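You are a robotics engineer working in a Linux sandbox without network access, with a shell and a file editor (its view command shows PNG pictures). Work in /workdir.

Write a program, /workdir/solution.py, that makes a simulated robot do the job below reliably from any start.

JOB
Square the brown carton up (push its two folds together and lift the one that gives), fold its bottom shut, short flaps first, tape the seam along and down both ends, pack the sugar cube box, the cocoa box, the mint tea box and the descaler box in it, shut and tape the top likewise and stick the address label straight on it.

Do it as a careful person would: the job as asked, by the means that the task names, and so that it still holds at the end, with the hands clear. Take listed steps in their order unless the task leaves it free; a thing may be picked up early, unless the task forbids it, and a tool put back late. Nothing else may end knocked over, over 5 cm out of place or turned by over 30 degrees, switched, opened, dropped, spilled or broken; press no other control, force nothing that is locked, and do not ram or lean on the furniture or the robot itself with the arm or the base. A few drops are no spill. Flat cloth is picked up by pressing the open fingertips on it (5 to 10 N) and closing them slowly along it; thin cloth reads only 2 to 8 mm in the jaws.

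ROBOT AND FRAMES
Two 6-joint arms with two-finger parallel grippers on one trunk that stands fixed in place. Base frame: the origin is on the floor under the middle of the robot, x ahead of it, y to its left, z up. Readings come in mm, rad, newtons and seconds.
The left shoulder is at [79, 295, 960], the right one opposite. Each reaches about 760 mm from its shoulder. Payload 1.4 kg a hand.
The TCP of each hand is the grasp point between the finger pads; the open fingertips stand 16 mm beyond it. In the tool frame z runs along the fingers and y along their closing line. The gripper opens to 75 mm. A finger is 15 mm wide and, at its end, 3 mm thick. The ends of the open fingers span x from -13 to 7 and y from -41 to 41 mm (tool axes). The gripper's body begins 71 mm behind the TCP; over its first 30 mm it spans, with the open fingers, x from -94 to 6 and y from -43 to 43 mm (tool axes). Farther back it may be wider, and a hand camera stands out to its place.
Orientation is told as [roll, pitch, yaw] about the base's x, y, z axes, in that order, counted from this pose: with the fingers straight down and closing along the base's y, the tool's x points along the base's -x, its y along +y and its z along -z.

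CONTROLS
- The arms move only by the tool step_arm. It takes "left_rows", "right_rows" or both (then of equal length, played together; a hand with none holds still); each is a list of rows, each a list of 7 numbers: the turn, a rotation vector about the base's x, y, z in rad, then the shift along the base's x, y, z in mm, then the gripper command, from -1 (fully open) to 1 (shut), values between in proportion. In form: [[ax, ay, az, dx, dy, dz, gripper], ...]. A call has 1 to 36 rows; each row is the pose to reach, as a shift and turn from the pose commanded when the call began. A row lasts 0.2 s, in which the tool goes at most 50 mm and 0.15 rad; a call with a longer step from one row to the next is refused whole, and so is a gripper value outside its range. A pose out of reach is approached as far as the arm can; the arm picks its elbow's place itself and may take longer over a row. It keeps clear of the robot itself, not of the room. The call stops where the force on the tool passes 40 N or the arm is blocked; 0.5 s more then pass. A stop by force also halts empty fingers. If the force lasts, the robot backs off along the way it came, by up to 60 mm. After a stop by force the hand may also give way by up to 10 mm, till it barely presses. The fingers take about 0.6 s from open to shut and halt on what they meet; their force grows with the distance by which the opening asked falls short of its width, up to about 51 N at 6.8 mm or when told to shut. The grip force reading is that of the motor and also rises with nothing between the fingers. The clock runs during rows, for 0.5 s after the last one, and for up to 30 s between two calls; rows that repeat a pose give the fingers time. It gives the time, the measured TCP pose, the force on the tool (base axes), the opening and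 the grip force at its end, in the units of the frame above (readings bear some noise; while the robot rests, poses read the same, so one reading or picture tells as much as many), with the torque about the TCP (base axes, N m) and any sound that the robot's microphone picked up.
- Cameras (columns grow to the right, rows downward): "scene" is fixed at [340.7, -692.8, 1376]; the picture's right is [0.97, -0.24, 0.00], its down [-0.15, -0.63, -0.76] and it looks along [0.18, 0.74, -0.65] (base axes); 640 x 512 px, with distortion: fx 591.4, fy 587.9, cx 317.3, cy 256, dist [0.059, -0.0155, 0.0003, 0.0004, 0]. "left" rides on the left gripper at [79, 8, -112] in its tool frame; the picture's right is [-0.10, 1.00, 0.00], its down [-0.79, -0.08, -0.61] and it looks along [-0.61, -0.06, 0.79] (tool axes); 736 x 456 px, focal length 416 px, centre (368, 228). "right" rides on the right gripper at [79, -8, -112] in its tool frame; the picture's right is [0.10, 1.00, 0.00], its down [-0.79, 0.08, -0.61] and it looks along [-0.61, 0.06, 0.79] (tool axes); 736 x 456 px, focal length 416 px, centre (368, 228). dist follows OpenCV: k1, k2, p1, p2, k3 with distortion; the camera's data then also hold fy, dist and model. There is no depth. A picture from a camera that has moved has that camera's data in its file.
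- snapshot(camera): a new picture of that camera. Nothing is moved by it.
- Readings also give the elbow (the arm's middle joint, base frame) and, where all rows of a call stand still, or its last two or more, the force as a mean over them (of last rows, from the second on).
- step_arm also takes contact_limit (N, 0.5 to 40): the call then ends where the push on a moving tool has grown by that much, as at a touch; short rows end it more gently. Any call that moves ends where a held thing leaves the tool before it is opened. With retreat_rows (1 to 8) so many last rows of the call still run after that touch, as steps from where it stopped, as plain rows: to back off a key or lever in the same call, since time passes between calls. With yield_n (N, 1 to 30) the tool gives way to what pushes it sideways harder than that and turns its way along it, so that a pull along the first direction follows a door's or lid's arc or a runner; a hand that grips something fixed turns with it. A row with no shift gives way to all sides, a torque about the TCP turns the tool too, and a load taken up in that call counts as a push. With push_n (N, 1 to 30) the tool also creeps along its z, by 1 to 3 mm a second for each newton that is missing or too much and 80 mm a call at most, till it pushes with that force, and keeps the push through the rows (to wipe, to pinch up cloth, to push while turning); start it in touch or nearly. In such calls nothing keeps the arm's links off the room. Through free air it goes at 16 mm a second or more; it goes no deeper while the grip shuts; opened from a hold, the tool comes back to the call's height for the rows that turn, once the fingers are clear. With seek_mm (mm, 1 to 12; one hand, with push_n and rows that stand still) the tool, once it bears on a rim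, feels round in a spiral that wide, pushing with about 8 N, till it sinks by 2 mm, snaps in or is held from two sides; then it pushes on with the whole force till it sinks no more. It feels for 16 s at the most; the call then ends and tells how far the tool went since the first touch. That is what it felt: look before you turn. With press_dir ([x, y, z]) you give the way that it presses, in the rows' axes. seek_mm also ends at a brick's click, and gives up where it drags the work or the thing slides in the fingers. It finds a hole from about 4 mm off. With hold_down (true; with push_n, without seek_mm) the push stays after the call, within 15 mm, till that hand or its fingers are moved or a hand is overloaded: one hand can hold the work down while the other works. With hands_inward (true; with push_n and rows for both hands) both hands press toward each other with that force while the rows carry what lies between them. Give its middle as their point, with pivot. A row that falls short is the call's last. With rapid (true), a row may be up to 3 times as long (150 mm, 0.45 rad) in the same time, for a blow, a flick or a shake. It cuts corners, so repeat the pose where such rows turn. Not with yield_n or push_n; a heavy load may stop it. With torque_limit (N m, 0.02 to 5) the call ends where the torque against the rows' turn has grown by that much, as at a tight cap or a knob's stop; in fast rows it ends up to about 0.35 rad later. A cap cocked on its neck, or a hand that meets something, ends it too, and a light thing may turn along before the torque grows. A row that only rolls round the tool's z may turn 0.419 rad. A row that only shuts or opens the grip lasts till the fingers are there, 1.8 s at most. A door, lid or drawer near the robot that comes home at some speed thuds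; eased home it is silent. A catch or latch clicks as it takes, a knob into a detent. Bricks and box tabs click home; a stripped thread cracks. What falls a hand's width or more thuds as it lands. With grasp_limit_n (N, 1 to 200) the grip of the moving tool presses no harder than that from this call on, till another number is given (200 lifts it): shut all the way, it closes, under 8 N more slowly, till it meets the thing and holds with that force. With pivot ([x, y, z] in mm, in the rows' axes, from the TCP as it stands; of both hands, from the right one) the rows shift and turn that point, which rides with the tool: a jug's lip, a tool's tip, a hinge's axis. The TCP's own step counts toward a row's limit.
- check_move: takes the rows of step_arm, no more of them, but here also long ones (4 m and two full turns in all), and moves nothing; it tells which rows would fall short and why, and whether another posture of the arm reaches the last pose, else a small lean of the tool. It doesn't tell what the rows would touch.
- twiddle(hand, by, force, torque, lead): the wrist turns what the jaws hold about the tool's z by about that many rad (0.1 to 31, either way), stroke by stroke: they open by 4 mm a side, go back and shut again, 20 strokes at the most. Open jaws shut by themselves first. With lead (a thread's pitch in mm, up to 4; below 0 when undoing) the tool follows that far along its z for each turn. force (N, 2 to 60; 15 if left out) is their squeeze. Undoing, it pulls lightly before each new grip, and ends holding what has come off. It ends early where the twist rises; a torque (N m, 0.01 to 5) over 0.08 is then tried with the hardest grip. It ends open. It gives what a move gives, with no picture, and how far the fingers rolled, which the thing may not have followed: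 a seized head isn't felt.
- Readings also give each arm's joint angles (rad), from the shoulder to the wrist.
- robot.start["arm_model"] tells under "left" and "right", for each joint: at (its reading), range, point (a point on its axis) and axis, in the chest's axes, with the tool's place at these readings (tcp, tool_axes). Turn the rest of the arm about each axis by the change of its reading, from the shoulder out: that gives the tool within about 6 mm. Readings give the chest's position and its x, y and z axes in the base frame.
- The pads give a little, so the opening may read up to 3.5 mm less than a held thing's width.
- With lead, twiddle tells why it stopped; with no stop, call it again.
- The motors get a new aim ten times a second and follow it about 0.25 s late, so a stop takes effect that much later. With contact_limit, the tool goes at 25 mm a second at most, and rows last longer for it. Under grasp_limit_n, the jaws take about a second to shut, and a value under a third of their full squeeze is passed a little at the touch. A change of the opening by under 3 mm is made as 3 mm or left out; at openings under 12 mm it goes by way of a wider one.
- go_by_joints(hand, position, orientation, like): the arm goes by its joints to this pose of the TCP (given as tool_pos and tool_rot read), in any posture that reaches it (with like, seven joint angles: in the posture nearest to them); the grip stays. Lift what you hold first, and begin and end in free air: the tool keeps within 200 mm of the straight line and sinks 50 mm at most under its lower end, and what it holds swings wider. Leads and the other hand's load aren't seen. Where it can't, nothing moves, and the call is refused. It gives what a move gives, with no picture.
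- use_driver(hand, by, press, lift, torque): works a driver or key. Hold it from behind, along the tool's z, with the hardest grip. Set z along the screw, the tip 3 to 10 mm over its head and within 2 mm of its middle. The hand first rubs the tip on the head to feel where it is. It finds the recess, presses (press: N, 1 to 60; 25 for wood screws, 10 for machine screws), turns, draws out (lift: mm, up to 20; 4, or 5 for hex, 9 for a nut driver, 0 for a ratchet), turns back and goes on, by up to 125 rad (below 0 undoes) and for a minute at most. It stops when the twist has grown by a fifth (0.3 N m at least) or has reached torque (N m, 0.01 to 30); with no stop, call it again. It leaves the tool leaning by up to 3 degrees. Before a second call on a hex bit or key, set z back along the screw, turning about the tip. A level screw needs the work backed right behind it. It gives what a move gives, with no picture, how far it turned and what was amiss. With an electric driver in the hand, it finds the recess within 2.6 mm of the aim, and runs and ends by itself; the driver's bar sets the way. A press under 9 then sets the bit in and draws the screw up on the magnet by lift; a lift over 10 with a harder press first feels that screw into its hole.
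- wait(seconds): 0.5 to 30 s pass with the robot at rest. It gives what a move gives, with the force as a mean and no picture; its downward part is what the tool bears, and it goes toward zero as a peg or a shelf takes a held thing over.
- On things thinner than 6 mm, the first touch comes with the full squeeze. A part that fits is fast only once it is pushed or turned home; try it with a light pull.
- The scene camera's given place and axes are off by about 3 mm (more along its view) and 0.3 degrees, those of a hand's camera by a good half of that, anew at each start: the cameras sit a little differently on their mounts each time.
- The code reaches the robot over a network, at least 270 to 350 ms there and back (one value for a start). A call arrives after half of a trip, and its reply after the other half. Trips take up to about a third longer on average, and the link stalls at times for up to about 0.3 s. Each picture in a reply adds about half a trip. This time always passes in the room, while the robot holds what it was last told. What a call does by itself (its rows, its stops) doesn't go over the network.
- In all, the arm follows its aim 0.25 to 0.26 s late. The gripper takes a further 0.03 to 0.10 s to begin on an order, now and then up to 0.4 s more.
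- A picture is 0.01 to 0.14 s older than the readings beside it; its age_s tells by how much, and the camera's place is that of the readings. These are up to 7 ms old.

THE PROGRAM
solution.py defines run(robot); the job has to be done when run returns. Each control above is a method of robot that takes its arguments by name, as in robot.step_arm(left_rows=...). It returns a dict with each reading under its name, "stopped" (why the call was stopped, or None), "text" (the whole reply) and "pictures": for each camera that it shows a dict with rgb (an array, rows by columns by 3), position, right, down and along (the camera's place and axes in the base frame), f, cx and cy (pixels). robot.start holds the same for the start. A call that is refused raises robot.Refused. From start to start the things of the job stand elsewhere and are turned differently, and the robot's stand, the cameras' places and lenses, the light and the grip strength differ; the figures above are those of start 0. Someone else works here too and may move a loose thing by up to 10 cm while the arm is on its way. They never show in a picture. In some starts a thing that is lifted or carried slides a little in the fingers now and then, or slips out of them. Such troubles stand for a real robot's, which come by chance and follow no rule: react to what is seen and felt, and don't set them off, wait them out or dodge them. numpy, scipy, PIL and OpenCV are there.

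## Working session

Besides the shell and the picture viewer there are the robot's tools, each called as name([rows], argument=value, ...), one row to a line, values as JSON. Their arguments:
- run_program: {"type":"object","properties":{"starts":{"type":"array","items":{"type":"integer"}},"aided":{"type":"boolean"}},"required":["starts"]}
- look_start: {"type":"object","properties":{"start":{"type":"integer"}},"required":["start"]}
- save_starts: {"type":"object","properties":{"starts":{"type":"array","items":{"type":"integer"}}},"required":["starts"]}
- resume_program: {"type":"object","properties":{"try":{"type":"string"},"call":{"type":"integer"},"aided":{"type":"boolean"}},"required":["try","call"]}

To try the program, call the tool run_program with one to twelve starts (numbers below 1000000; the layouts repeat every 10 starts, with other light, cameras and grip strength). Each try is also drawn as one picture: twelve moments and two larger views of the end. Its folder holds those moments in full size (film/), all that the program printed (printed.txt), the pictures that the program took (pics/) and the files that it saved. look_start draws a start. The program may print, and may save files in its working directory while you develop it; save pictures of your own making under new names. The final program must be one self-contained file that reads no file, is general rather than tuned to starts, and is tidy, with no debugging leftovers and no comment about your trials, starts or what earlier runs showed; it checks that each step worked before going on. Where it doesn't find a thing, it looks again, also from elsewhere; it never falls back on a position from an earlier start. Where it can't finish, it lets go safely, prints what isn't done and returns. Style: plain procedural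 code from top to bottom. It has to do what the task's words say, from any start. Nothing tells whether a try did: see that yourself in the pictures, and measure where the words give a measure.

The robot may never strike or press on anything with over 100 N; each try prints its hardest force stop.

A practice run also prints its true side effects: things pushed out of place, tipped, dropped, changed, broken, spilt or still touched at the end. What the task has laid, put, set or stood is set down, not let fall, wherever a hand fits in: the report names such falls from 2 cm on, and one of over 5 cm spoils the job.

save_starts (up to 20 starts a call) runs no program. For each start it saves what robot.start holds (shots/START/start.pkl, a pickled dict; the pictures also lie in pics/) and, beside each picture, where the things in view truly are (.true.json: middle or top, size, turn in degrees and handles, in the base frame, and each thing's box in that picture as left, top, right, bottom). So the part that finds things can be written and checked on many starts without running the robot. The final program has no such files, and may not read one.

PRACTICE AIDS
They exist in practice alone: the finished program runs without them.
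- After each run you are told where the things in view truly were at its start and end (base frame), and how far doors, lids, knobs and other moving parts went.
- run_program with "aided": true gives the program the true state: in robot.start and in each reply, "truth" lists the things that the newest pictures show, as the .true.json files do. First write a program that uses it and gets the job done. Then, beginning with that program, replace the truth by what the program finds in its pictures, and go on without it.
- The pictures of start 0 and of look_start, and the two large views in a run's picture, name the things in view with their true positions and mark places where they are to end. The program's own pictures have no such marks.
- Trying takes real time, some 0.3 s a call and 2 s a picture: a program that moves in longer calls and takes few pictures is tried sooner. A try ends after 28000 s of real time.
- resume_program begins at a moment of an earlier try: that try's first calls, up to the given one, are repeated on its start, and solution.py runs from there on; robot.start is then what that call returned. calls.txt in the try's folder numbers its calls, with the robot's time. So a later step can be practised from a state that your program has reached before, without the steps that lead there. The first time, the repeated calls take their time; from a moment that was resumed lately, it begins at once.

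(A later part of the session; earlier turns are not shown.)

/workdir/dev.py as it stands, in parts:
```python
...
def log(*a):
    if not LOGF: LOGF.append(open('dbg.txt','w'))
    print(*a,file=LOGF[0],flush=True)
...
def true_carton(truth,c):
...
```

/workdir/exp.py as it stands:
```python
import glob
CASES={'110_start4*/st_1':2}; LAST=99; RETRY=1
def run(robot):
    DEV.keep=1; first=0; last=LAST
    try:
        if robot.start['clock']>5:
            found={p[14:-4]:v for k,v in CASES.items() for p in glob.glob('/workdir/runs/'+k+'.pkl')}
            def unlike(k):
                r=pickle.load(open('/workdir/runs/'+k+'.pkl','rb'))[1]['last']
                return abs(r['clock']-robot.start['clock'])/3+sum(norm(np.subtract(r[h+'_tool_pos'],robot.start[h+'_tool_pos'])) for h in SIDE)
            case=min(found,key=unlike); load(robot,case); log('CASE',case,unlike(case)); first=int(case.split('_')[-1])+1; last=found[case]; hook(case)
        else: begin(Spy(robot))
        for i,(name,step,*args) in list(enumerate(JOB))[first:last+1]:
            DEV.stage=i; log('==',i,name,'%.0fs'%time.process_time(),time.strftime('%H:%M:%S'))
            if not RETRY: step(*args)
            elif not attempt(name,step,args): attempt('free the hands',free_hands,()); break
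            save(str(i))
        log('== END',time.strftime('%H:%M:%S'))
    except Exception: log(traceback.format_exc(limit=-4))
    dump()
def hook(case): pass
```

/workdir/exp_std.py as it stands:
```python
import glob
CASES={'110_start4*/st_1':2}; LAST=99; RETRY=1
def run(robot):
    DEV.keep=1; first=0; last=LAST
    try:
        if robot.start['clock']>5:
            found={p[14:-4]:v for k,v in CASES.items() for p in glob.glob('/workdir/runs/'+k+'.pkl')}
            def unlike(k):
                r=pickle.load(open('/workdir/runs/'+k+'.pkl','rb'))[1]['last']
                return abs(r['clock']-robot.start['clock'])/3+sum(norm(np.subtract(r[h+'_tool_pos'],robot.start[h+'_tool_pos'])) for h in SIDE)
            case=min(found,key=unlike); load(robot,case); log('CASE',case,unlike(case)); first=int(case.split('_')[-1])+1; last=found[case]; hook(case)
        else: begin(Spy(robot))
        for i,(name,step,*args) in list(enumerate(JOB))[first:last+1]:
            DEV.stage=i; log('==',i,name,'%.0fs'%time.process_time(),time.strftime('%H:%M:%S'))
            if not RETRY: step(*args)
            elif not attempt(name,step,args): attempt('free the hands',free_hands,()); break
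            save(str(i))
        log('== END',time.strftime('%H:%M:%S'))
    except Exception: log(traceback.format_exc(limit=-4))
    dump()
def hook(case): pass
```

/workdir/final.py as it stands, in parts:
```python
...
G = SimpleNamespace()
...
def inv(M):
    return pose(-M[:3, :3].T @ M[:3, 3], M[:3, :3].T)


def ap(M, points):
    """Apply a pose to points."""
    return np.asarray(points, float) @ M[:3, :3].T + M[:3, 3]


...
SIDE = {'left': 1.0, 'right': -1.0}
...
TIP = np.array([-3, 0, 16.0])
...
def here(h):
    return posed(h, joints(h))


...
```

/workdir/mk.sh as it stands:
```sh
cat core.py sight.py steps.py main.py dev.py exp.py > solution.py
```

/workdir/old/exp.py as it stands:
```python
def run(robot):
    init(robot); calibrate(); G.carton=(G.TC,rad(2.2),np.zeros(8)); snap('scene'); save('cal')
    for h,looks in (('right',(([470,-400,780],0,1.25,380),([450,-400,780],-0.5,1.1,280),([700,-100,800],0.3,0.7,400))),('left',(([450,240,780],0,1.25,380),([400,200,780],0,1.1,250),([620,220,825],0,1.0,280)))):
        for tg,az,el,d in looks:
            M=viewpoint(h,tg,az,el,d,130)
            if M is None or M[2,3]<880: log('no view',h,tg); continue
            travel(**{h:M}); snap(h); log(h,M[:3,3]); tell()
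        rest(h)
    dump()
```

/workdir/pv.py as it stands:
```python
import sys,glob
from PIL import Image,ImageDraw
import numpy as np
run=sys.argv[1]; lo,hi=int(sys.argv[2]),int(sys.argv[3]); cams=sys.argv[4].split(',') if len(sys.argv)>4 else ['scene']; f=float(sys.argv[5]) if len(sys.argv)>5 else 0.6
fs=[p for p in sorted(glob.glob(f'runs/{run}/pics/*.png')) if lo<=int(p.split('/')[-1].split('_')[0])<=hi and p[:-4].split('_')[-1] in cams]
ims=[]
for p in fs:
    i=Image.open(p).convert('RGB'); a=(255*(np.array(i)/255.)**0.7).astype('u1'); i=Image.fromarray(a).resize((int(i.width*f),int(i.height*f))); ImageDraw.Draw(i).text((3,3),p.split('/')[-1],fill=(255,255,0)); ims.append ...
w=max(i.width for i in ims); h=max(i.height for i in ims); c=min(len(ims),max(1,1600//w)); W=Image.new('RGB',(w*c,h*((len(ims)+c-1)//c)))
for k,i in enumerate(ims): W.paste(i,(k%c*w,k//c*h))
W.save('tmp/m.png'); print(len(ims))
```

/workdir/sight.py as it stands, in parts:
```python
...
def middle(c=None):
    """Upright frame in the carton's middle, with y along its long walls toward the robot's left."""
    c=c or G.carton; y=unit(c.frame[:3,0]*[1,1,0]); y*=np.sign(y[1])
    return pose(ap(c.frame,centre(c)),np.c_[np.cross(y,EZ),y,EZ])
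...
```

```bash
cd /workdir && for r in 120 130; do grep -v "fold_lean\|best of\|^  locate\|^  carton" runs/180_start$r/dbg.txt | sed -n '/== 17 /,/== 18 /p' | tr -s ' ' | cut -c1-260 | grep -v "SEE .*box\|SEE label"; done; for d in runs/180_* runs/175_*; do echo $d $(sed -n '/== 17 /,/== 18 /p' $d/dbg.txt | grep "  short\|SEE carton" | tr -s ' ' | cut -c1-120); done
```

```text
== 17 fold the short top flaps 77s 18:53:26
 postures left [array([1.3, 0.6]), array([1.3, 1.1]), array([1.3, 1. ]), array([1.3, 0.9]), array([1.3, 0.8]), array([1.3, 0.8])]
 postures right [array([0.7, 1. ]), array([0.9, 1. ]), array([1., 1.]), array([1.1, 0.9]), array([1.3, 0.7]), array([1.3, 0.8])]
 route left 1 22 lack 0 
#436 t=1122 L [267.2 116.7 856.2] e=[ 2.1 -1.4 -0.5] F=[-0.4 0. 2.8] w=0.0; 
#437 t=1127 R [ 560.9 -202.6 895.4] e=[ 1.4 -3.7 5.2] F=[-8.2 1.2 -0.6] w=0.0; 
 SEE carton [419. -38. 804.] 134 sk 87 [ 90 90 90 90 1 -46 0 -70] err [ 2.2 -9. 1.3] -0.6 true sk 87 [ 90 90 90 90 0 -48 1 -69] tilt 0
#439 t=1130 L [264.2 118.5 856.5] e=[-1. 0.5 -0.3] F=[ 0.4 -0.3 -1.8] w=0.0; R [ 560.2 -200.5 891.5] e=[ 0.6 -1.5 1.5] F=[-6.4 -0.1 -0.3] w=0.0; 
#440 t=1131 R [ 559.4 -199.2 890.2] e=[-0.4 -0.2 0.2] F=[-5.3 1.3 0. ] w=0.0; 
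#441 t=1135 L [326.6 47.5 921.3] e=[-5.7 4. -4.9] F=[-0.2 0.6 3.6] w=0.0; R [ 496.6 -134.4 908.1] e=[ 2.8 -5.2 -8.5] F=[ 5.8 -1.3 -1.3] w=0.0; 
#442 t=1140 L [361.3 10.4 876. ] e=[-0.9 -0.7 3.6] F=[-4.1 3.6 -0.3] w=0.0; R [447.8 -82.5 881.6] e=[ 2.4 4.4 10.6] F=[-10.6 -2. 1.4] w=0.0; 
#443 t=1145 L [361. 18.2 830. ] e=[ 31.9 -33.6 38.8] F=[ 1.8 -2.7 8.9] w=0.0; R [467.4 -95.9 829.2] e=[-14.9 16.2 15.9] F=[-6.9 2. 4.5] w=0.0; 
 short [array([ 0.2, 68.7, 16. ]), array([ -2.8, -62.9, 15.4])]
#444 t=1176 
#445 t=1180 L [368. 10.1 895.2] e=[ 1.8 -2.5 5.7] F=[ 2.4 -3.4 -1.5] w=0.0; R [463.7 -90.3 889.3] e=[-3.6 1.1 -0.8] F=[-7.8 -1.4 -1.4] w=0.0; 
#446 t=1182 L [350.3 27.5 962.6] e=[-2.2 0.7 2.9] F=[-1.1 1.1 -3. ] w=0.0; R [465.9 -91.9 896.3] e=[-2.8 1. -0.8] F=[-10.3 -2.2 -3. ] w=0.0; 
 route left 1 3 lack 0 
#447 t=1188 L [ 240.2 526.6 1013. ] e=[-2.9 0.3 4.6] F=[-2. -3.4 -2.3] w=0.0; 
#448 t=1194 R [ 231.3 -526.4 1003.7] e=[-0.1 1.7 -1.5] F=[ 2.2 -2.6 2.1] w=0.0; 
 SEE carton [422. -40. 804.] 135 sk 87 [ 90 90 90 90 1 82 0 -35]
TROUBLE a short flap has not stayed down [('fold_short', 1081)]
 SEE carton [422. -40. 804.] 135 sk 87 [ 90 90 90 90 1 82 -1 -34]
 postures left [array([1.3, 0.9]), array([1.3, 1.1]), array([1.3, 1. ]), array([1.3, 0.9]), array([1.3, 0.8]), array([1.3, 0.8])]
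 postures right [array([0.8, 1. ]), array([0.9, 0.9]), array([0.9, 0.9]), array([1.1, 0.8]), array([1.3, 0.7]), array([1.3, 0.8])]
#452 t=1202 L [270. 105.8 912.7] e=[-1.8 0.2 2.4] F=[ 3.3 -1.2 2.5] w=0.0; 
#453 t=1207 R [ 526.7 -159.8 950. ] e=[-0.9 0.9 -0.7] F=[-13.2 1.2 -3.3] w=0.0; 
 SEE carton [422. -41. 804.] 135 sk 87 [ 90 90 90 90 1 82 -1 -35] err [ 2.1 -9.3 1.5] -0.5 true sk 87 [ 90 90 90 90 0 80 0 -36] tilt 0
#455 t=1209 L [272. 105.3 910.6] e=[ 0.4 -0.2 0.5] F=[-0.5 0. 1.7] w=0.0; 
#456 t=1213 L [326.5 48.9 907.9] e=[-4.3 5. -9.3] F=[-2.6 4.5 1.2] w=0.0; R [ 504. -136.3 915.1] e=[-1. -0.6 1.1] F=[-6.5 -0.5 -1. ] w=0.0; 
#457 t=1219 L [377.6 -2.2 887.1] e=[ 14.1 -10.4 15.8] F=[-2.8 2. 3.1] w=0.0; R [450.2 -84.9 876.1] e=[2.5 2.4 4.3] F=[-7.1 -2. 0.8] w=0.0; 
#458 t=1224 L [367.7 12.7 826.7] e=[ 33. -31.6 32.5] F=[ 2.2 -2.8 6.6] w=0.0; R [471. -97. 832.2] e=[-13.9 15.2 17.7] F=[-7.6 1.5 4.1] w=0.0; 
 short [array([ 2.3, 63.1, 13.2]), array([ -2.1, -62.6, 18.5])]
#459 t=1254 
#460 t=1258 L [370.6 10. 886.1] e=[ 2.7 0.9 -3.5] F=[-2.3 1.5 -2.7] w=0.0; R [468.3 -91.8 890.1] e=[-2.1 1.3 -0.1] F=[-7.6 -0.9 -1.7] w=0.0; 
#461 t=1260 L [356.9 22.6 955.6] e=[ 3.1 -0.7 -4. ] F=[-0.5 -0.1 -2.8] w=0.0; R [468.9 -92.6 890. ] e=[-1.4 0.6 -0.1] F=[-4.6 -1.6 -1.1] w=0.0; 
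 route left 1 3 lack 0 
#462 t=1266 L [ 241.3 529.1 1000.4] e=[-1.7 2.7 -7.9] F=[-1.2 -1.9 -0.9] w=0.0; 
#463 t=1272 R [ 231.3 -528.1 1004.4] e=[-0.1 -0.2 -0.7] F=[ 0. -0.9 0.6] w=0.0; 
 SEE carton [422. -40. 804.] 135 sk 87 [90 90 90 90 1 82 0 82]
SAVED 17 call 464
== 18 fold the far long flap 85s 18:55:28
== 17 fold the short top flaps 79s 18:54:27
 postures left [array([1.5, 1. ]), array([1.3, 1.1]), array([1.3, 1. ]), array([1.3, 0.9]), array([1.3, 0.8]), array([1.3, 0.8])]
 postures right [array([1. , 0.9]), array([1.1, 1. ]), array([1.2, 0.9]), array([1.3, 0.9]), array([1.3, 0.8]), array([1.3, 0.8])]
 route left 1 30 lack 0 
#435 t=1162 L [289.3 141.4 848.6] e=[-0.9 -0.8 0.7] F=[0. 0.7 2.5] w=0.0; 
#436 t=1168 R [ 538.4 -220.2 888.3] e=[-2. 0.4 2. ] F=[-7.1 0.1 -1.2] w=0.0; 
 SEE carton [420. -40. 804.] 125 sk 87 [ 90 90 90 90 1 -49 0 -71] err [ 6.3 -5.3 1.5] -0.2 true sk 87 [ 90 90 90 90 0 -51 1 -70] tilt 0
#438 t=1170 R [ 541. -220.6 885.9] e=[ 0.7 0.1 -0.3] F=[-3.8 1. -0.6] w=0.0; 
#439 t=1172 L [288.9 142.5 846.1] e=[-1.2 0.5 -2. ] F=[0.3 1. 1.5] w=0.0; 
#440 t=1173 L [289.4 143.2 846.4] e=[-0.7 1.1 -1.7] F=[ 0.1 -1.5 0.4] w=0.0; 
#441 t=1177 L [345.3 58.2 920.9] e=[-1.7 3.7 -5.5] F=[-4. 4.2 -0.2] w=0.0; R [ 488.5 -147.5 911.1] e=[ 5.6 -6.2 -6.2] F=[10.4 -3.6 0.4] w=0.0; 
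#442 t=1183 L [369.7 13.7 874.1] e=[ 1.2 -2.1 2.4] F=[-2.8 3.5 -0.7] w=0.0; R [443.7 -90.5 881.2] e=[ 2.2 4.1 10.2] F=[ 4.2 -0.6 2.8] w=0.0; 
#443 t=1188 L [376.5 21.4 833.6] e=[ 38.1 -37. 43.6] F=[ 0.4 -3. 10.2] w=0.0; R [ 459.8 -109.2 824.1] e=[-10.6 13.1 10.2] F=[-4.3 1.6 4.7] w=0.0; 
 short [array([ 3.1, 62.5, 20. ]), array([ -5.2, -67.7, 10.2])]
#444 t=1218 
#445 t=1222 L [379.5 15.7 894.3] e=[ 4.4 -2.6 4.9] F=[ 1.6 -1.6 -2.6] w=0.0; R [ 458.5 -100.9 884.1] e=[-1.5 -0.2 -5.5] F=[-2.5 0.9 -1.7] w=0.0; 
#446 t=1225 L [365.7 32. 961.7] e=[ 2.1 -2.5 2.1] F=[-0.1 -0.1 -3.1] w=0.0; R [ 467.8 -111.9 938.6] e=[-0.3 0.2 -0.1] F=[-11.9 0. -3.4] w=0.0; 
 route left 1 5 lack 0 
#447 t=1230 L [ 246.3 534. 1010. ] e=[0.9 4.2 0.8] F=[-0.3 -1.2 -0.8] w=0.0; 
#448 t=1236 R [ 175.9 -439.8 1002.9] e=[ 1.1 2.8 -1. ] F=[ 1.1 -0.8 1.2] w=0.0; 
 SEE carton [430. -50. 804.] 125 sk 87 [ 90 90 90 90 1 89 -1 -31] err [ 6.4 -5.4 1.6] -0.3 true sk 87 [ 90 90 90 90 1 89 0 -31] tilt 0
TROUBLE a short flap has not stayed down [('fold_short', 1081)]
 SEE carton [430. -50. 804.] 125 sk 87 [ 90 90 90 90 1 89 -3 -31] err [ 6.5 -5.5 1.6] -0.3 true sk 87 [ 90 90 90 90 1 89 0 -31] tilt 0
 postures left [array([1.3, 1. ]), array([1.3, 1.1]), array([1.3, 1. ]), array([1.3, 0.9]), array([1.3, 0.8]), array([1.3, 0.8])]
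 postures right [array([0.9, 1. ]), array([1.1, 0.9]), array([1.1, 1. ]), array([1.2, 0.9]), array([1.3, 0.8]), array([1.3, 0.8])]
#452 t=1245 L [304.9 114.8 913.4] e=[-2.5 -1.5 -0.8] F=[ 2.7 -0.2 0.8] w=0.0; 
#453 t=1250 R [ 514.2 -186. 949.3] e=[-1.5 0.9 -1.4] F=[-4.5 0.4 -1.7] w=0.0; 
 SEE carton [430. -50. 804.] 125 sk 87 [ 90 90 90 90 1 89 -3 -31] err [ 6.7 -5.6 1.5] -0.2 true sk 87 [ 90 90 90 90 0 92 0 -31] tilt 0
#455 t=1253 L [306.6 117. 913.3] e=[-0.6 0.9 -0.9] F=[ 1.5 1. -1.2] w=0.0; R [ 516.8 -185.3 950.4] e=[ 1.2 1.6 -0.3] F=[ 1.1 -0.4 0.2] w=0.0; 
#456 t=1254 R [ 515.1 -185.6 949.3] e=[-0.5 1.3 -1.4] F=[2.2 0. 0.5] w=0.0; 
#457 t=1255 R [ 514.6 -187. 949.3] e=[-1.1 -0.1 -1.4] F=[ 0. 0.7 -1.1] w=0.0; 
#458 t=1259 L [349.5 54.5 906. ] e=[ -4.7 6.2 -10.8] F=[-3.5 4.2 0.2] w=0.0; R [ 499.2 -160.8 916.8] e=[ 0.6 -2.5 2.8] F=[-7. 1. -1.1] w=0.0; 
#459 t=1264 L [390.8 -2.8 888.7] e=[13.5 -8.1 18.9] F=[ 0.6 -0.5 3.5] w=0.0; R [ 450.6 -107. 873.6] e=[ 1.4 -1.6 2.5] F=[ 2.8 -0.1 1.2] w=0.0; 
#460 t=1269 L [382.8 13.2 827.4] e=[ 30. -29.7 34. ] F=[ 0.9 -2.5 7. ] w=0.0; R [ 468.2 -118.4 835.2] e=[-10.8 13.1 20.1] F=[-8.1 2.5 5.7] w=0.0; 
 short [array([ 1.9, 66.7, 13.6]), array([ -4.8, -65.6, 21.4])]
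#461 t=1300 
#462 t=1304 L [384.7 9.3 889.1] e=[-0.2 2.1 -0.7] F=[ 2.4 -3.2 -1.6] w=0.0; R [ 469.1 -114.8 886.5] e=[-0. -3.1 -3.3] F=[-4.3 0.2 -1.4] w=0.0; 
#463 t=1306 L [373.5 25.4 957.8] e=[ 0.3 1.9 -2. ] F=[ 0.4 -1.3 -3.5] w=0.0; R [ 477.1 -124.6 933.2] e=[ 1.1 -3.1 1.5] F=[-7.2 -0.6 -1.4] w=0.0; 
 route left 1 3 lack 0 
#464 t=1312 L [ 242.8 530.9 1009. ] e=[-2.9 1. -0.3] F=[2.2 2.3 2.3] w=0.0; 
#465 t=1318 R [ 173.4 -442.3 1004.2] e=[-1.5 0.1 0.4] F=[-0.1 -1.2 1.9] w=0.0; 
 SEE carton [430. -50. 804.] 125 sk 87 [90 90 90 90 1 80 -1 80]
SAVED 17 call 466
== 18 fold the far long flap 87s 18:56:13
runs/180_start120 SEE carton [419. -38. 804.] 134 sk 87 [ 90 90 90 90 1 -46 0 -70] err [ 2.2 -9. 1.3] -0.6 true sk 87 [ 90 90 90 90 0 -48 short [array([ 0.2, 68.7, 16. ]), array([ -2.8, -62.9, 15.4])] SEE carton [422. -40. 804.] 135 sk 87 [ 90 90 90 90 1 82 0 -35] SEE carton [422. -40. 804.] 135 sk 87 [ 90 90 90 90 1 82 -1 -34] SEE carton [422. -41. 804.] 135 sk 87 [ 90 90 90 90 1 82 -1 -35] err [ 2.1 -9.3 1.5] -0.5 true sk 87 [ 90 90 90 90 0 80 short [array([ 2.3, 63.1, 13.2]), array([ -2.1, -62.6, 18.5])] SEE carton [422. -40. 804.] 135 sk 87 [90 90 90 90 1 82 0 82]
runs/180_start121 SEE carton [424. -41. 804.] 125 sk 87 [ 90 90 90 90 1 -48 1 -71] err [ 1. -3.9 1.3] -0.4 true sk 88 [ 90 90 90 90 0 -49 short [array([ 0.2, 64.2, 15.6]), array([ -2. , -65.6, 15.1])] SEE carton [428. -46. 804.] 125 sk 87 [90 90 90 90 1 80 0 82]
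runs/180_start122 SEE carton [418. -40. 804.] 118 sk 88 [ 90 90 90 90 1 -48 1 -70] err [-0.9 0.4 1.3] -0.4 true sk 87 [ 90 90 90 90 0 -49 SEE carton [418. -40. 804.] 118 sk 88 [ 90 90 90 90 1 -48 1 -70] err [-0.8 0.4 1.3] -0.4 true sk 87 [ 90 90 90 90 0 -49 short [array([-2.2, 61.7, 16.5]), array([ -2.7, -65.8, 14. ])] SEE carton [421. -44. 804.] 118 sk 88 [90 90 90 90 1 89 0 82]
runs/180_start123 SEE carton [417. -45. 804.] 155 sk 88 [ 90 90 90 90 1 -50 -2 -71] err [ 2.2 -4.5 1.3] -0.1 true sk 87 [ 90 90 90 90 0 - short [array([ 4.3, 66.2, 16.5]), array([ -4.1, -67.2, 19.5])] SEE carton [416. -45. 804.] 155 sk 88 [90 90 90 90 1 81 -1 80]
runs/180_start125 SEE carton [417. -43. 804.] 149 sk 89 [ 90 90 90 90 2 -49 0 -68] err [ 6.1 -3.2 1.4] -0.2 true sk 89 [ 90 90 90 90 0 -5 short [array([ 1.2, 66.3, 13.8]), array([ 6.9, -67.8, 22.2])] SEE carton [417. -43. 804.] 150 sk 89 [90 90 90 90 1 78 0 80] err [ 5.5 -2.7 1.6] -0.0 true sk 89 [90 90 90 90 1 78 1 8
runs/180_start126 SEE carton [423. -46. 804.] 142 sk 88 [ 90 90 90 90 0 -53 5 -65] err [ 3.4 -4.1 1.3] 0.9 true sk 87 [ 90 90 90 90 0 -53 short [array([-3.1, 64. , 16.2]), array([ 0.3, -66.1, 21.1])] SEE carton [422. -46. 804.] 143 sk 88 [90 90 90 90 0 84 2 82]
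runs/180_start127 SEE carton [422. -59. 804.] 154 sk 88 [ 90 90 90 90 1 -47 0 -69] err [-0.4 -2.9 1.4] -0.1 true sk 88 [ 90 90 90 90 1 -5 short [array([ 3.3, 66.9, 14.5]), array([ -7.8, -63.1, 12.3])] SEE carton [422. -59. 804.] 153 sk 88 [90 90 90 90 1 81 1 81]
runs/180_start129 SEE carton [421. -43. 804.] 150 sk 88 [ 90 90 90 90 1 -50 -1 -67] err [ 7.4 -3.5 1.4] -0.1 true sk 87 [ 90 90 90 90 0 - short [array([ 2.9, 65.5, 16.7]), array([ -0.6, -68. , 19.9])] SEE carton [423. -44. 804.] 150 sk 88 [90 90 90 90 1 82 -1 82]
runs/180_start130 SEE carton [420. -40. 804.] 125 sk 87 [ 90 90 90 90 1 -49 0 -71] err [ 6.3 -5.3 1.5] -0.2 true sk 87 [ 90 90 90 90 0 -5 short [array([ 3.1, 62.5, 20. ]), array([ -5.2, -67.7, 10.2])] SEE carton [430. -50. 804.] 125 sk 87 [ 90 90 90 90 1 89 -1 -31] err [ 6.4 -5.4 1.6] -0.3 true sk 87 [ 90 90 90 90 1 89 SEE carton [430. -50. 804.] 125 sk 87 [ 90 90 90 90 1 89 -3 -31] err [ 6.5 -5.5 1.6] -0.3 true sk 87 [ 90 90 90 90 1 89 SEE carton [430. -50. 804.] 125 sk 87 [ 90 90 90 90 1 89 -3 -31] err [ 6.7 -5.6 1.5] -0.2 true sk 87 [ 90 90 90 90 0 92 short [array([ 1.9, 66.7, 13.6]), array([ -4.8, -65.6, 21.4])] SEE carton [430. -50. 804.] 125 sk 87 [90 90 90 90 1 80 -1 80]
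runs/180_start131 SEE carton [424. -40. 804.] 126 sk 88 [ 90 90 90 90 1 -49 1 -70] err [ 0.7 -3.7 1.3] -0.3 true sk 87 [ 90 90 90 90 0 -5 short [array([ 0.5, 64.9, 15.4]), array([ -3.4, -64. , 12.4])] SEE carton [429. -44. 804.] 126 sk 87 [90 90 90 90 1 80 0 82]
runs/180_start134 SEE carton [397. -60. 804.] 156 sk 88 [ 90 90 90 90 1 -45 0 -69] err [ 1.2 -3.1 1.6] 0.1 true sk 87 [ 90 90 90 90 0 -47 short [array([ 4.5, 67.8, 17.1]), array([ -0.5, -68.6, 17.4])] SEE carton [400. -59. 804.] 155 sk 88 [90 90 90 90 1 81 -1 81]
runs/180_start138 SEE carton [423. -35. 804.] 117 sk 87 [ 90 90 90 90 0 -47 2 -75] err [ 3.3 -0.9 1.4] -0.1 true sk 88 [ 90 90 90 90 -1 - short [array([-1.6, 63.6, 16.6]), array([ -5.2, -63.2, 15.1])] SEE carton [426. -38. 804.] 118 sk 87 [90 90 90 90 0 84 0 82]
runs/175_start110 SEE carton [417. -34. 804.] 134 sk 87 [ 90 90 90 90 1 -48 -3 -72] err [ 0.5 -6.2 1.3] -0.2 true sk 87 [ 90 90 90 90 -1 short [array([ 1.2, 64.8, 16. ]), array([ 2.2, -69.4, 23.3])] SEE carton [418. -35. 804.] 135 sk 87 [90 90 90 90 1 84 -1 82]
runs/175_start111 SEE carton [420. -42. 804.] 126 sk 87 [ 90 90 90 90 1 -49 0 -70] err [ 2. -2. 1.3] -0.0 true sk 87 [ 90 90 90 90 0 -50 short [array([ 0.3, 67. , 17. ]), array([ -1. , -65.8, 14.4])] SEE carton [423. -46. 804.] 126 sk 87 [90 90 90 90 1 80 -1 82]
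runs/175_start112 SEE carton [416. -37. 804.] 119 sk 88 [ 90 90 90 90 0 -52 1 -73] err [-0.2 -0.5 1.2] -0.1 true sk 88 [ 90 90 90 90 0 -5 short [array([-0.9, 62.2, 17. ]), array([ -1.1, -66.3, 17. ])] SEE carton [419. -41. 804.] 119 sk 87 [90 90 90 90 -1 82 0 82]
runs/175_start113
runs/175_start114 SEE carton [399. -56. 804.] 155 sk 88 [ 90 90 90 90 1 -48 0 -70] err [ 0.1 -4.3 1.3] -0.1 true sk 87 [ 90 90 90 90 0 -5 short [array([ 3.5, 66. , 15.9]), array([ -6.4, -60.6, 12.4])] SEE carton [402. -55. 804.] 154 sk 88 [90 90 90 90 1 86 -1 80] err [ 0.1 -4.8 1.6] 0.0 true sk 87 [90 90 90 90 1 86 0 8
runs/175_start115 SEE carton [416. -31. 804.] 155 sk 88 [ 90 90 90 90 2 -50 1 -64] err [0.2 2.2 1.4] -0.2 true sk 88 [ 90 90 90 90 0 -51 short [array([ 4. , 65.8, 15.7]), array([ 0.1, -67.6, 13.6])] SEE carton [420. -32. 804.] 156 sk 88 [90 90 90 90 0 84 1 82]
runs/175_start116 SEE carton [418. -44. 804.] 142 sk 87 [ 90 90 90 90 1 -47 -1 -72] err [ 0.3 -3.1 1.3] 0.0 true sk 87 [ 90 90 90 90 0 -5 short [array([-2.1, 63.6, 16.6]), array([ -0., -65., 20.])] SEE carton [419. -44. 804.] 142 sk 87 [90 90 90 90 1 80 -1 82]
runs/175_start117 SEE carton [404. -41. 804.] 154 sk 87 [ 90 90 90 90 1 -48 0 -70] err [-1.7 -2. 1.5] -0.1 true sk 87 [ 90 90 90 90 0 -50 short [array([ 3.4, 64.4, 16.3]), array([ 5.8, -75.7, 31.2])] SEE carton [407. -41. 804.] 154 sk 88 [90 90 90 90 2 76 -1 81]
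runs/175_start118 SEE carton [410. -33. 804.] 118 sk 88 [ 90 90 90 90 0 -50 -2 -72] err [ 3.2 -1.6 1.3] -0.2 true sk 88 [ 90 90 90 90 -1 short [array([ 0.1, 61.3, 14.8]), array([ -0.8, -64. , 16.5])] SEE carton [413. -36. 804.] 118 sk 87 [90 90 90 90 0 82 -1 80]
runs/175_start119 SEE carton [424. -46. 804.] 150 sk 88 [ 90 90 90 90 1 -52 -3 -67] err [ 8.1 -2. 1.3] -0.1 true sk 88 [ 90 90 90 90 0 -5 short [array([ 2.8, 64.5, 16. ]), array([ 0.3, -67.7, 21.2])] SEE carton [426. -47. 804.] 150 sk 88 [90 90 90 90 1 80 -1 80]
runs/175_start124 SEE carton [403. -55. 804.] 156 sk 88 [ 90 90 90 90 1 -49 -2 -70] err [ 0. -0.5 1.4] 0.4 true sk 87 [ 90 90 90 90 0 -52 short [array([ 2.8, 66.6, 14. ]), array([ -5.7, -64.1, 16.2])] SEE carton [404. -55. 804.] 155 sk 88 [90 90 90 90 1 81 -1 81] err [ 0.3 -0.5 1.6] 0.5 true sk 87 [90 90 90 90 1 81 0 8
runs/175_start128 SEE carton [425. -48. 804.] 118 sk 87 [ 90 90 90 90 1 -48 -4 -71] err [ 5.2 -4. 1.5] 0.2 true sk 87 [ 90 90 90 90 0 -50 short [array([-1.2, 62.6, 16.8]), array([ -0.4, -65.7, 16.1])] SEE carton [427. -50. 804.] 117 sk 87 [90 90 90 90 1 91 -1 82]
```

```bash
cd /workdir && cat dev.py | cut -c1-260; grep SAVED runs/180_start120/dbg.txt | tr '\n' ' '; grep SAVED runs/180_start130/dbg.txt | tr '\n' ' '; sed -n 305,313p steps.py; grep -n "^def toward" -A6 core.py
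```

```text
import pickle,os,time,traceback
np.set_printoptions(precision=1,suppress=True,linewidth=220)
LOGF=[]; PICS=[]; DEV=SimpleNamespace(n=0,truth={},stage='',sup={})
def log(*a):
    if not LOGF: LOGF.append(open('dbg.txt','w'))
    print(*a,file=LOGF[0],flush=True)
class Spy:
    def __init__(s,r): s.r=r; s.start=r.start; s.Refused=getattr(r,'Refused',KeyError)
    def __getattr__(s,name):
        def call(**k):
            DEV.n+=1; r=getattr(s.r,name)(**k)
            if name=='snapshot': DEV.truth={t['name']:t for t in r.get('truth',[])}; return r
            extra=[l for l in r['text'].split('\n') if not l.startswith(('left_','right_','chest','clock','left joints','right joints'))]
            hs=[h for h in SIDE if h+'_rows' in k or k.get('hand')==h]; old=G.last; G.last=r
            log(f'#{DEV.n} t={r["clock"]:.0f}',*[f'{h[0].upper()} {here(h)[:3,3]} e={miss(h)} F={np.array(r.get(h+"_mean force",r[h+"_wrist_force"]))} w={width(h)};' for h in hs],extra or '')
            G.last=old; return r
        return call
def keep_picture(p):
    if 'keep' in vars(DEV): PICS.append(dict(n=DEV.n,stage=DEV.stage,p={k:v for k,v in p.items() if k!='open'},open=np.packbits(p['open']),truth=DEV.truth,G=pickle.dumps({k:v for k,v in vars(G).items() if k not in('robot','drawings')})))
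def dump(): pickle.dump(PICS,open('log.pkl','wb'))
def save(name):
    pickle.dump((DEV.n,{k:v for k,v in vars(G).items() if k!='robot'}),open(f'st_{name}.pkl','wb')); log('SAVED',name,'call',DEV.n)
def load(robot,path):
    DEV.n,d=pickle.load(open('/workdir/runs/'+path+'.pkl','rb')); vars(G).update(d); G.robot=Spy(robot)
    G.heard=''; G.tries=0; G.rips=[0,0,0]; G.rise=8.8
    if 'homes' not in d: G.homes=dict(G.things); G.homes['tape gun']=G.gun_home; G.sought=None
def true_carton(truth,c):
    t={k.replace('brown carton','').strip():v for k,v in truth.items() if k.startswith('brown carton')}; skew=c.skew; fl=c.flaps.copy()
    for n in ('left wall','right wall'):
        if n in t: skew=rad(t[n]['now'])
    if 'back wall' in t: skew=PI-rad(t['back wall']['now'])
    keys=['','right wall','back wall','left wall']+[f'{n} {e} flap' for e in('bottom','top') for n in('front','right','back','left')]
    for i,k in enumerate(keys[4:]):
        if k in t: fl[i]=rad(t[k]['now'])
    P=panels(carton(np.eye(4),skew,fl)).mean(1); idx=[i for i,k in enumerate(keys) if k in t]
    if len(idx)<3: return None
    A=P[idx]; B=np.array([t[keys[i]]['centre'] for i in idx]); R,_=Rotation.align_vectors(B-B.mean(0),A-A.mean(0))
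    return carton(pose(B.mean(0)-R.apply(A.mean(0)),R.as_matrix()),skew,fl)
def true_thing(truth,name):
    t=truth.get({'tape gun':'red tape gun','label':'address label'}.get(name,name))
    if t is None: return None
    M=pose(t['centre'],Rz(rad(t['yaw'])))
    return M@pose([141.5,-51,0]) if name=='tape gun' else M@pose([0,0,0],Rz(PI/2)) if name=='label' else M
def compare(*a):
    try: compare_(*a)
    except Exception as e: log('  compare failed',e)
def compare_(name,c=None):
    d=np.degrees
    if name=='carton':
        c=c or G.carton; t=true_carton(DEV.truth,c); M=middle(c); out=['  SEE carton',M[:3,3].round(),round(d(azimuth(M[:3,1]))),'sk',round(d(c.skew)),d(c.flaps).round().astype(int)]
        if t: N=middle(t); out+=['err',M[:3,3]-N[:3,3],round(d(azimuth(M[:3,1])-azimuth(N[:3,1])),1),'true sk',round(d(t.skew)),d(t.flaps).round().astype(int),'tilt',round(d(apart(pose([0,0,0],inv(N)[:3,:3]@t.frame[:3,:3]),pose([0,0,0],inv(M)[:3,:3]@c.frame[:3
        return log(*out)
    M=G.things[name]; N=true_thing(DEV.truth,name)
    log('  SEE',name,M[:3,3].round(),round(d(azimuth(M[:3,0]))),*([] if N is None else ['err',(inv(N)@M)[:3,3],round((d(azimuth((inv(N)@M)[:3,0]))+90)%180-90,1)]))
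def worst_lack(h,way,w,things,given,ends):
    out=[]
    for n,q in enumerate(np.concatenate([np.linspace(a,b,20) for a,b in zip(way,way[1:])])):
        c=clearances(h,q,w,things); d=np.minimum(28,np.min([gaps+50*abs(q-end).max() for gaps,end in zip(given,ends)],0))-3-c; out.append((d.max(),n,d.argmax(),c[d.argmax()]))
    d,n,k,c=max(out); return '' if d<5 else f"({(list(G.things)+['trunk']+['carton']*bool(G.carton)+['table','arm'])[k]} gap {c:.0f} at {n/20:.1f})"
SAVED 0 call 60 SAVED 1 call 62 SAVED 2 call 88 SAVED 3 call 105 SAVED 4 call 122 SAVED 5 call 137 SAVED 6 call 165 SAVED 7 call 181 SAVED 8 call 195 SAVED 9 call 275 SAVED 10 call 305 SAVED 11 call 333 SAVED 12 call 347 SAVED 13 call 370 SAVED 14 call 391 SAVED 15 call 414 SAVED 16 call 435 SAVED 17 call 464 SAVED 18 call 505 SAVED 19 call 521 SAVED 20 call 521 SAVED 21 call 614 SAVED 22 call 633 SAVED 23 call 646 SAVED 24 call 674 SAVED 0 call 60 SAVED 1 call 62 SAVED 2 call 89 SAVED 3 call 106 SAVED 4 call 122 SAVED 5 call 137 SAVED 6 call 164 SAVED 7 call 182 SAVED 8 call 197 SAVED 9 call 281 SAVED 10 call 309 SAVED 11 call 335 SAVED 12 call 348 SAVED 13 call 369 SAVED 14 call 390 SAVED 15 call 413 SAVED 16 call 434 SAVED 17 call 466 SAVED 18 call 503 SAVED 19 call 520 SAVED 20 call 520 SAVED 21 call 619 SAVED 22 call 635 SAVED 23 call 644 SAVED 24 call 670 #### Folding the flaps
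def short_flap_pose(h,M,R,angle,force=0.,off=0.,radius=60,face=1):
    """A shut hand on the outer (face 1) or inner (-1) face of an upper short flap that stands at this angle."""
    s=SIDE[h]; along=np.array([0,-s*np.sin(angle),np.cos(angle)]); normal=M[:3,:3]@[0,s*np.cos(angle),np.sin(angle)]*face
    return press(h,touch(ap(M,[0,s*106.6,47]+along*radius)+normal*(1.6+off),normal,M[:3,:3]@R),-normal*force)
def splay_pose(h,M,lean,out,force=0.,off=0.,radius=64):
    R=facing(-PI/2,lean) if h=='left' else Rx(np.interp(out,[0,1,2],[-0.12,0,0.3]))@facing(0,lean)
    return short_flap_pose(h,M,R,-out,force,off,radius,-1)
# How far each short flap is bent outward; it springs back to six tenths of that.
127:def toward(h,M,d):
128-    """M shifted by d, or by as much of that as the arm can reach."""
129-    return next((shift(M,d*t) for t in np.linspace(1,0.1,10) if room(h,shift(M,d*t))>0.03),M)
130-def jacobian(h,q,point):
131-    """Metres that a point of the tool goes for each rad of each joint."""
132-    moved=np.array([ap(forward(h,q+d),point) for d in np.eye(6)*1e-5])
133-    return (moved-ap(forward(h,q),point)).T*100
```

```bash
cd /workdir && sed -e "s/^CASES=.*/CASES={'180_start120\/st_16':17,'180_start130\/st_16':17}; LAST=99; RETRY=0/" -e '/^def hook/d' exp_std.py > exp.py && cat >> exp.py <<'E'
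def hook(case):
    global move
    plain=move; M=middle()
    def watched(stride,turn=None,hold=0,openings={},**goals):
        goals={h:w if isinstance(w,list) else [w] for h,w in goals.items()}; n=len(next(iter(goals.values())))
        for k in range(0,n,2):
            plain(stride,turn,hold if k+2>=n else 0,openings,**{h:w[k:k+2] for h,w in goals.items()})
            G.robot.snapshot(camera='scene'); t=true_carton(DEV.truth,G.carton); N=middle(t)
            log('  W',k,np.degrees(t.flaps[[5,7]]).round(),ap(inv(M),N[:3,3]),[ap(inv(N)@here(h),TIP) for h in SIDE],[n[13:] for n in DEV.truth if 'top flap' in n])
    move=watched
E
sh mk.sh
```

```text
(no output)
```

resume_program(try="runs/180_start120", call=435, aided=true)

```text
start 120: the program ran to its end; ended at 1213 s after 42 calls; force stops 0; side effects: none; picture: runs/181_start120/film.png
truly, at the start (base frame, mm): brown carton middle [504.0, -58.0, 752.0], turned -106.0 degrees; sugar cube box middle [401.0, 209.0, 768.0], turned -18.0 degrees; brown carton inside top [461.0, -46.0, 828.0], turned -106.0 degrees; cocoa box middle [410.0, 299.0, 770.0], turned -9.0 degrees; mint tea box middle [548.0, 166.0, 770.0], turned -7.0 degrees; descaler box middle [545.0, 283.0, 765.0], turned -19.0 degrees; address label middle [659.0, 215.0, 825.0], turned -108.0 degrees; brown carton back bottom flap middle [376.0, -177.0, 761.0], turned to 0.0 degrees (shut 90.0, open 0.0); brown carton front bottom flap middle [418.0, -33.0, 752.0], turned to 0.0 degrees (shut 90.0, open 0.0); brown carton left bottom flap middle [431.0, -6.0, 758.0], turned to 0.0 degrees (shut 90.0, open 0.0); brown carton right bottom flap middle [372.0, -207.0, 754.0], turned to -0.0 degrees (shut 90.0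, open 0.0); brown carton back wall middle [462.0, -202.0, 761.0], turned to 178.0 degrees (shut 90.0, open 0.0); brown carton left wall middle [512.0, -29.0, 758.0], turned to 2.0 degrees (shut 90.0, open 0.0); teal t-shirt middle [488.0, 542.0, 799.0], its own corners (two of the hem, then the upper outer ends) [[495.0, 450.0, 758.0], [470.0, 553.0, 757.0], [612.0, 462.0, 767.0], [428.0, 475.0, 756.0]], the middle of its top edge [519.0, 651.0, 759.0], 12% lying open; brown carton right wall middle [453.0, -231.0, 754.0], turned to 2.0 degrees (shut 90.0, open 0.0); kit crate middle [510.0, 551.0, 792.0], turned 0.0 degrees
truly, at the end (base frame, mm): brown carton middle [470.0, 26.0, 802.0], turned -45.0 degrees; sugar cube box middle [363.0, -26.0, 775.0], turned -45.0 degrees; brown carton inside top [416.0, -28.0, 758.0], turned -45.0 degrees; cocoa box middle [408.0, 23.0, 777.0], turned -46.0 degrees; mint tea box middle [482.0, -41.0, 777.0], turned -45.0 degrees; descaler box middle [423.0, -85.0, 772.0], turned -45.0 degrees; address label middle [659.0, 215.0, 825.0], turned -108.0 degrees; teal t-shirt middle [488.0, 542.0, 799.0], its own corners (two of the hem, then the upper outer ends) [[495.0, 450.0, 758.0], [470.0, 553.0, 757.0], [612.0, 462.0, 767.0], [428.0, 475.0, 756.0]], the middle of its top edge [519.0, 651.0, 759.0], 12% lying open; kit crate middle [510.0, 551.0, 792.0], turned 0.0 degrees; red tape gun middle [536.0, -457.0, 779.0], turned 44.0 degrees
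truly, parts that move: brown carton back bottom flap turns from 90 (shut) to 0 (open) degrees: 0 at the start, -1.5 to 90.5 on the way, 90 at the end; brown carton front bottom flap turns from 90 (shut) to 0 (open) degrees: 0 at the start, -1.8 to 90.6 on the way, 90 at the end; brown carton left bottom flap turns from 90 (shut) to 0 (open) degrees: 0 at the start, 0 to 164.1 on the way, 89.7 at the end; brown carton right bottom flap turns from 90 (shut) to 0 (open) degrees: -0 at the start, -0 to 162.3 on the way, 89.7 at the end; brown carton back wall turns from 90 (shut) to 0 (open) degrees: 178 at the start, 45 to 178 on the way, 92.6 at the end; brown carton left wall turns from 90 (shut) to 0 (open) degrees: 2 at the start, 2 to 135 on the way, 87.4 at the end; brown carton right wall turns from 90 (shut) to 0 (open) degrees: 2 at the start, 2 to 135 on the way, 87.4 at the end; brown carton back top flap turns from 90 (shut) to 0 (open) degrees: 0 at the start, 0 to 1.1 on the way, 0.2 at the end
```

```bash
cd /workdir && grep -v "fold_lean\|best of\|^  locate\|^  carton" runs/181_start120/dbg.txt | tr -s ' ' | cut -c1-200; python3 pv.py 181_start120 440 9999 scene 0.5; ls runs/181_start120/pics | tail -40 | tr '\n' ' '
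```

```text
CASE 180_start120/st_16 0.46502815398717423
== 17 fold the short top flaps 1s 19:13:45
 postures left [array([1.3, 0.6]), array([1.3, 1.1]), array([1.3, 1. ]), array([1.3, 0.9]), array([1.3, 0.8]), array([1.3, 0.8])]
 postures right [array([0.7, 1. ]), array([0.9, 1. ]), array([1., 1.]), array([1.1, 0.9]), array([1.3, 0.7]), array([1.3, 0.8])]
 route left 1 22 lack 0 
#436 t=1122 L [267.4 117. 855.9] e=[ 2.4 -1.1 -0.8] F=[-1.3 -0.1 1.6] w=0.0; 
#437 t=1127 R [ 559.2 -203.2 895. ] e=[-0.2 -4.4 4.9] F=[ 2.3 -0.9 0.8] w=0.0; 
 SEE carton [419. -38. 804.] 134 sk 87 [ 90 90 90 90 1 -47 0 -70] err [ 2.2 -8.8 1.3] -0.6 true sk 87 [ 90 90 90 90 0 -48 1 -69] tilt 0
#439 t=1129 L [264.6 119.1 855.5] e=[-0.5 1.1 -1.4] F=[-1. 0.8 -2.8] w=0.0; R [ 561.7 -199.9 890.9] e=[ 1.9 -1. 0.8] F=[-7.4 1.3 -1.6] w=0.0; 
#440 t=1131 L [266. 117.8 857.6] e=[ 0.9 -0.2 0.8] F=[ 0.1 0.3 -3.6] w=0.0; R [ 561.2 -198.9 888.1] e=[ 1.4 0. -2. ] F=[ 3.4 -1.2 -0.5] w=0.0; 
#441 t=1132 R [ 560.2 -197.8 893.7] e=[0.3 1.2 3.7] F=[-5.7 2.2 -2.2] w=0.0; 
#442 t=1134 L [284.5 94.8 873.7] e=[-4.6 1.8 0.7] F=[ 0.5 -0.2 -1. ] w=0.0; R [ 534.6 -172.9 883.7] e=[-1.6 0.4 -5.6] F=[ 0.5 0.4 -1.1] w=0.0; 
 W 0 [-48. -58.] [ 3.7 8. -1.4] [array([ -3.7, 169.7, 60.2]), array([ -6. , -175.1, 74.6])] ['left top flap', 'right top flap', 'back top flap', 'front top flap']
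#444 t=1136 L [301.6 78. 900. ] e=[-4. 3.3 -1.3] F=[ 2.8 -2.9 0.3] w=0.0; R [ 520.7 -156. 904.3] e=[ 1.3 -1.1 1.7] F=[ 2.1 0. -1.5] w=0.0; 
 W 2 [-31. -36.] [ 3.5 5.7 -1.4] [array([ -2.7, 146.2, 88.8]), array([ -4.4, -150.5, 95.3])] ['right top flap', 'left top flap', 'back top flap', 'front top flap']
#446 t=1138 L [316.1 58. 918.8] e=[-6.3 3.1 -5.5] F=[-1.5 4. 0.5] w=0.0; R [ 508.4 -143.1 912.9] e=[ 5.4 -4.7 -1.8] F=[-4.4 -0.7 -3.7] w=0.0; 
 W 4 [-16. -13.] [ 3.5 5.9 -1.4] [array([ -6.1, 120.2, 110.3]), array([ -4.9, -132.2, 103.9])] ['right top flap', 'left top flap', 'back top flap', 'front top flap']
#448 t=1140 L [328.8 45. 924. ] e=[-3.4 1.5 -2.2] F=[-1. 0.1 3.3] w=0.0; R [ 498.1 -132.4 915.3] e=[ 4.3 -3.2 -1.2] F=[11. -2.3 0.5] w=0.0; 
 W 6 [-3. 1.] [ 3.6 6. -1.4] [array([ -6.3, 101.5, 116.8]), array([ -5.3, -117. , 106.4])] ['right top flap', 'left top flap', 'back top flap', 'front top flap']
#450 t=1143 L [346.2 20.6 944.8] e=[-1.4 -2.1 3.3] F=[-4.9 2.4 -0.9] w=0.0; R [ 475.4 -112. 922.7] e=[ 7.7 -4.1 4.2] F=[-2.1 -0.5 1.4] w=0.0; 
 W 0 [ 20. -20.] [ 3.5 5.9 -1.4] [array([-11.4, 71.8, 137.9]), array([ -8.1, -85.5, 114.2])] ['right top flap', 'left top flap', 'back top flap', 'front top flap']
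#452 t=1146 L [359.1 8.7 922.4] e=[-1.6 -1.7 5.7] F=[-2.4 1.8 -0.2] w=0.0; R [455.6 -93.4 905.6] e=[ 6. -0.3 4.3] F=[-6. -1.3 -0.2] w=0.0; 
 W 2 [ 48. -20.] [ 3.6 5.9 -1.4] [array([-10.7, 55.2, 113.3]), array([-10.7, -57.9, 96.1])] ['right top flap', 'left top flap', 'back top flap', 'front top flap']
#454 t=1148 L [362.3 6.3 892.7] e=[-1.3 -2.6 5.6] F=[-0.6 0.9 -0.3] w=0.0; R [449. -85.2 893.9] e=[ 4.1 2.7 12.7] F=[-7.5 -2.2 1.6] w=0.0; 
 W 4 [ 62. -20.] [ 3.6 5.9 -1.6] [array([-10.3, 52.3, 81.8]), array([-11.1, -47.6, 83.1])] ['right top flap', 'left top flap', 'back top flap', 'front top flap']
#456 t=1150 L [360.9 8.3 878.3] e=[-1.3 -2.8 5.9] F=[-5.1 5.1 0. ] w=0.0; R [446.2 -81.4 883.2] e=[ 0.7 5.5 12.3] F=[-5.9 -1.7 2.1] w=0.0; 
 W 6 [ 72. -20.] [ 3.6 5.9 -1.6] [array([-10. , 55.2, 66.6]), array([-11.4, -43.2, 71.7])] ['right top flap', 'left top flap', 'back top flap', 'front top flap']
#458 t=1153 L [357.8 14.1 860.1] e=[-0.8 -2.9 6.4] F=[-3.7 3. 0.2] w=0.0; R [447.8 -79.3 874.4] e=[-5.4 9.5 16.1] F=[-12.9 -2.4 2.5] w=0.0; 
 W 0 [ 80. -23.] [ 3.6 5.9 -1.6] [array([-8.1, 62.4, 47.4]), array([ -9.8, -43.3, 61.9])] ['right top flap', 'left top flap', 'back top flap', 'front top flap']
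#460 t=1155 L [357. 16.3 856.4] e=[ 4.9 -8.5 20.6] F=[-7.9 4.1 8.5] w=0.0; R [449.6 -82.2 859.3] e=[-10. 11.7 13.9] F=[-2.3 1.3 4. ] w=0.0; 
 W 2 [ 94. -26.] [ 3.6 5.9 -1.6] [array([-7. , 64.6, 43.6]), array([-10.7, -46.7, 46.7])] ['right top flap', 'left top flap', 'back top flap', 'front top flap']
#462 t=1157 L [355.2 21.5 835.2] e=[ 10.1 -11.7 16.6] F=[ 0.1 -1.7 3.3] w=0.0; R [460.9 -89.9 846.5] e=[-6.3 10.4 14. ] F=[4.2 1.8 5. ] w=0.0; 
 W 4 [112. -40.] [ 3.6 6. -1.6] [array([-4.6, 69.8, 22.2]), array([ -7.8, -60.2, 33.9])] ['right top flap', 'left top flap', 'back top flap', 'front top flap']
#464 t=1159 L [358.5 20.1 831.5] e=[ 24. -25.3 31.8] F=[-2.5 2.4 7.3] w=0.0; R [466.9 -93.7 834.2] e=[-9.6 13.8 14.4] F=[-4.6 0.4 4. ] w=0.0; 
 W 6 [128. -42.] [ 3.5 6. -1.6] [array([-3.1, 66.1, 18.9]), array([ -6. , -67. , 21.8])] ['right top flap', 'left top flap', 'back top flap']
#466 t=1161 L [359.8 18.7 829.6] e=[ 30.6 -33.1 38.4] F=[ 0.2 -1.6 8.6] w=0.0; R [469.5 -95.9 832.3] e=[-12.7 16.3 19. ] F=[-2.8 2.5 4.7] w=0.0; 
 W 8 [132. -43.] [ 3.7 5.9 -1.5] [array([-3.3, 64. , 17.1]), array([ -5.6, -70.2, 20.1])] ['right top flap', 'left top flap', 'back top flap']
 short [array([-0.4, 69.9, 15.6]), array([ -1.1, -64.3, 18.5])]
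#468 t=1192 
#469 t=1195 L [363.9 14.1 850.6] e=[-0.2 -0. 4.3] F=[-0.5 -0.7 -3.5] w=0.0; R [458.8 -83.1 854. ] e=[-3.6 7.1 3. ] F=[-6.5 -1.8 -1.6] w=0.0; 
 W 0 [103. -34.] [ 3.7 6. -1.6] [array([-3.6, 57.8, 38.1]), array([ -4.3, -53.6, 41.8])] ['right top flap', 'left top flap', 'back top flap', 'front top flap']
#471 t=1197 L [367.2 10.9 893.8] e=[ 1. -1.5 4.2] F=[ 0.5 -0.4 -2. ] w=0.0; R [466.6 -88.7 893.1] e=[-0.6 2.8 3. ] F=[-12.1 -2.8 -1.5] w=0.0; 
 W 2 [ 80. -34.] [ 3.7 5.9 -1.5] [array([-3.4, 52.7, 82.1]), array([ -2.9, -63.6, 80.1])] ['right top flap', 'left top flap', 'back top flap', 'front top flap']
#473 t=1200 L [351.8 25.7 964. ] e=[-0.6 -1.2 4.4] F=[-0.3 -1.2 -5. ] w=0.0; R [467.3 -91.8 896.8] e=[-1.3 1.2 -0.3] F=[-5.9 -1.1 -1.4] w=0.0; 
 W 0 [ 80. -34.] [ 3.7 5.9 -1.5] [array([ -4.2, 74. , 152.2]), array([ -4.6, -66.3, 83.8])] ['right top flap', 'left top flap', 'back top flap', 'front top flap']
 route left 1 3 lack 0 
#475 t=1206 L [ 243.9 525.5 1013.8] e=[ 0.9 -1. 5.5] F=[-1.9 -2.3 -2.6] w=0.0; 
#476 t=1212 R [ 232.9 -524.1 1006.1] e=[1.7 4.1 0.8] F=[ 3.3 -3. 1. ] w=0.0; 
 SEE carton [420. -40. 804.] 134 sk 87 [ 90 90 90 90 1 82 0 -33]
Traceback (most recent call last):
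 File "solution.py", line 1495, in run
 if not RETRY: step(*args)
 ~~~~^^^^^^^
 File "solution.py", line 1081, in fold_short
 review(*G.outcomes); require(G.carton.flaps[flaps].min()>rad(55),'a short flap has not stayed down')
 ~~~~~~~^^^^^^^^^^^^^^^^^^^^^^^^^^^^^^^^^^^^^^^^^^^^^^^^^^^^^^^^^^^^^^^^^^^^^^^^
 File "solution.py", line 21, in require
 if not condition: raise Trouble(complaint)
 ^^^^^^^^^^^^^^^^^^^^^^^^
<run_path>.Trouble: a short flap has not stayed down

18
490_left.json 490_left.png 493_scene.json 493_scene.png 498_scene.json 498_scene.png 500_scene.json 500_scene.png 502_scene.json 502_scene.png 504_scene.json 504_scene.png 506_scene.json 506_scene.png 508_scene.json 508_scene.png 510_scene.json 510_scene.png 512_scene.json 512_scene.png 514_scene.json 514_scene.png 516_scene.json 516_scene.png 518_scene.json 518_scene.png 520_scene.json 520_scene.png 522_scene.json 522_scene.png 525_scene.json 525_scene.png 527_scene.json 527_scene.png 529_scene.json 529_scene.png 532_scene.json 532_scene.png 
```

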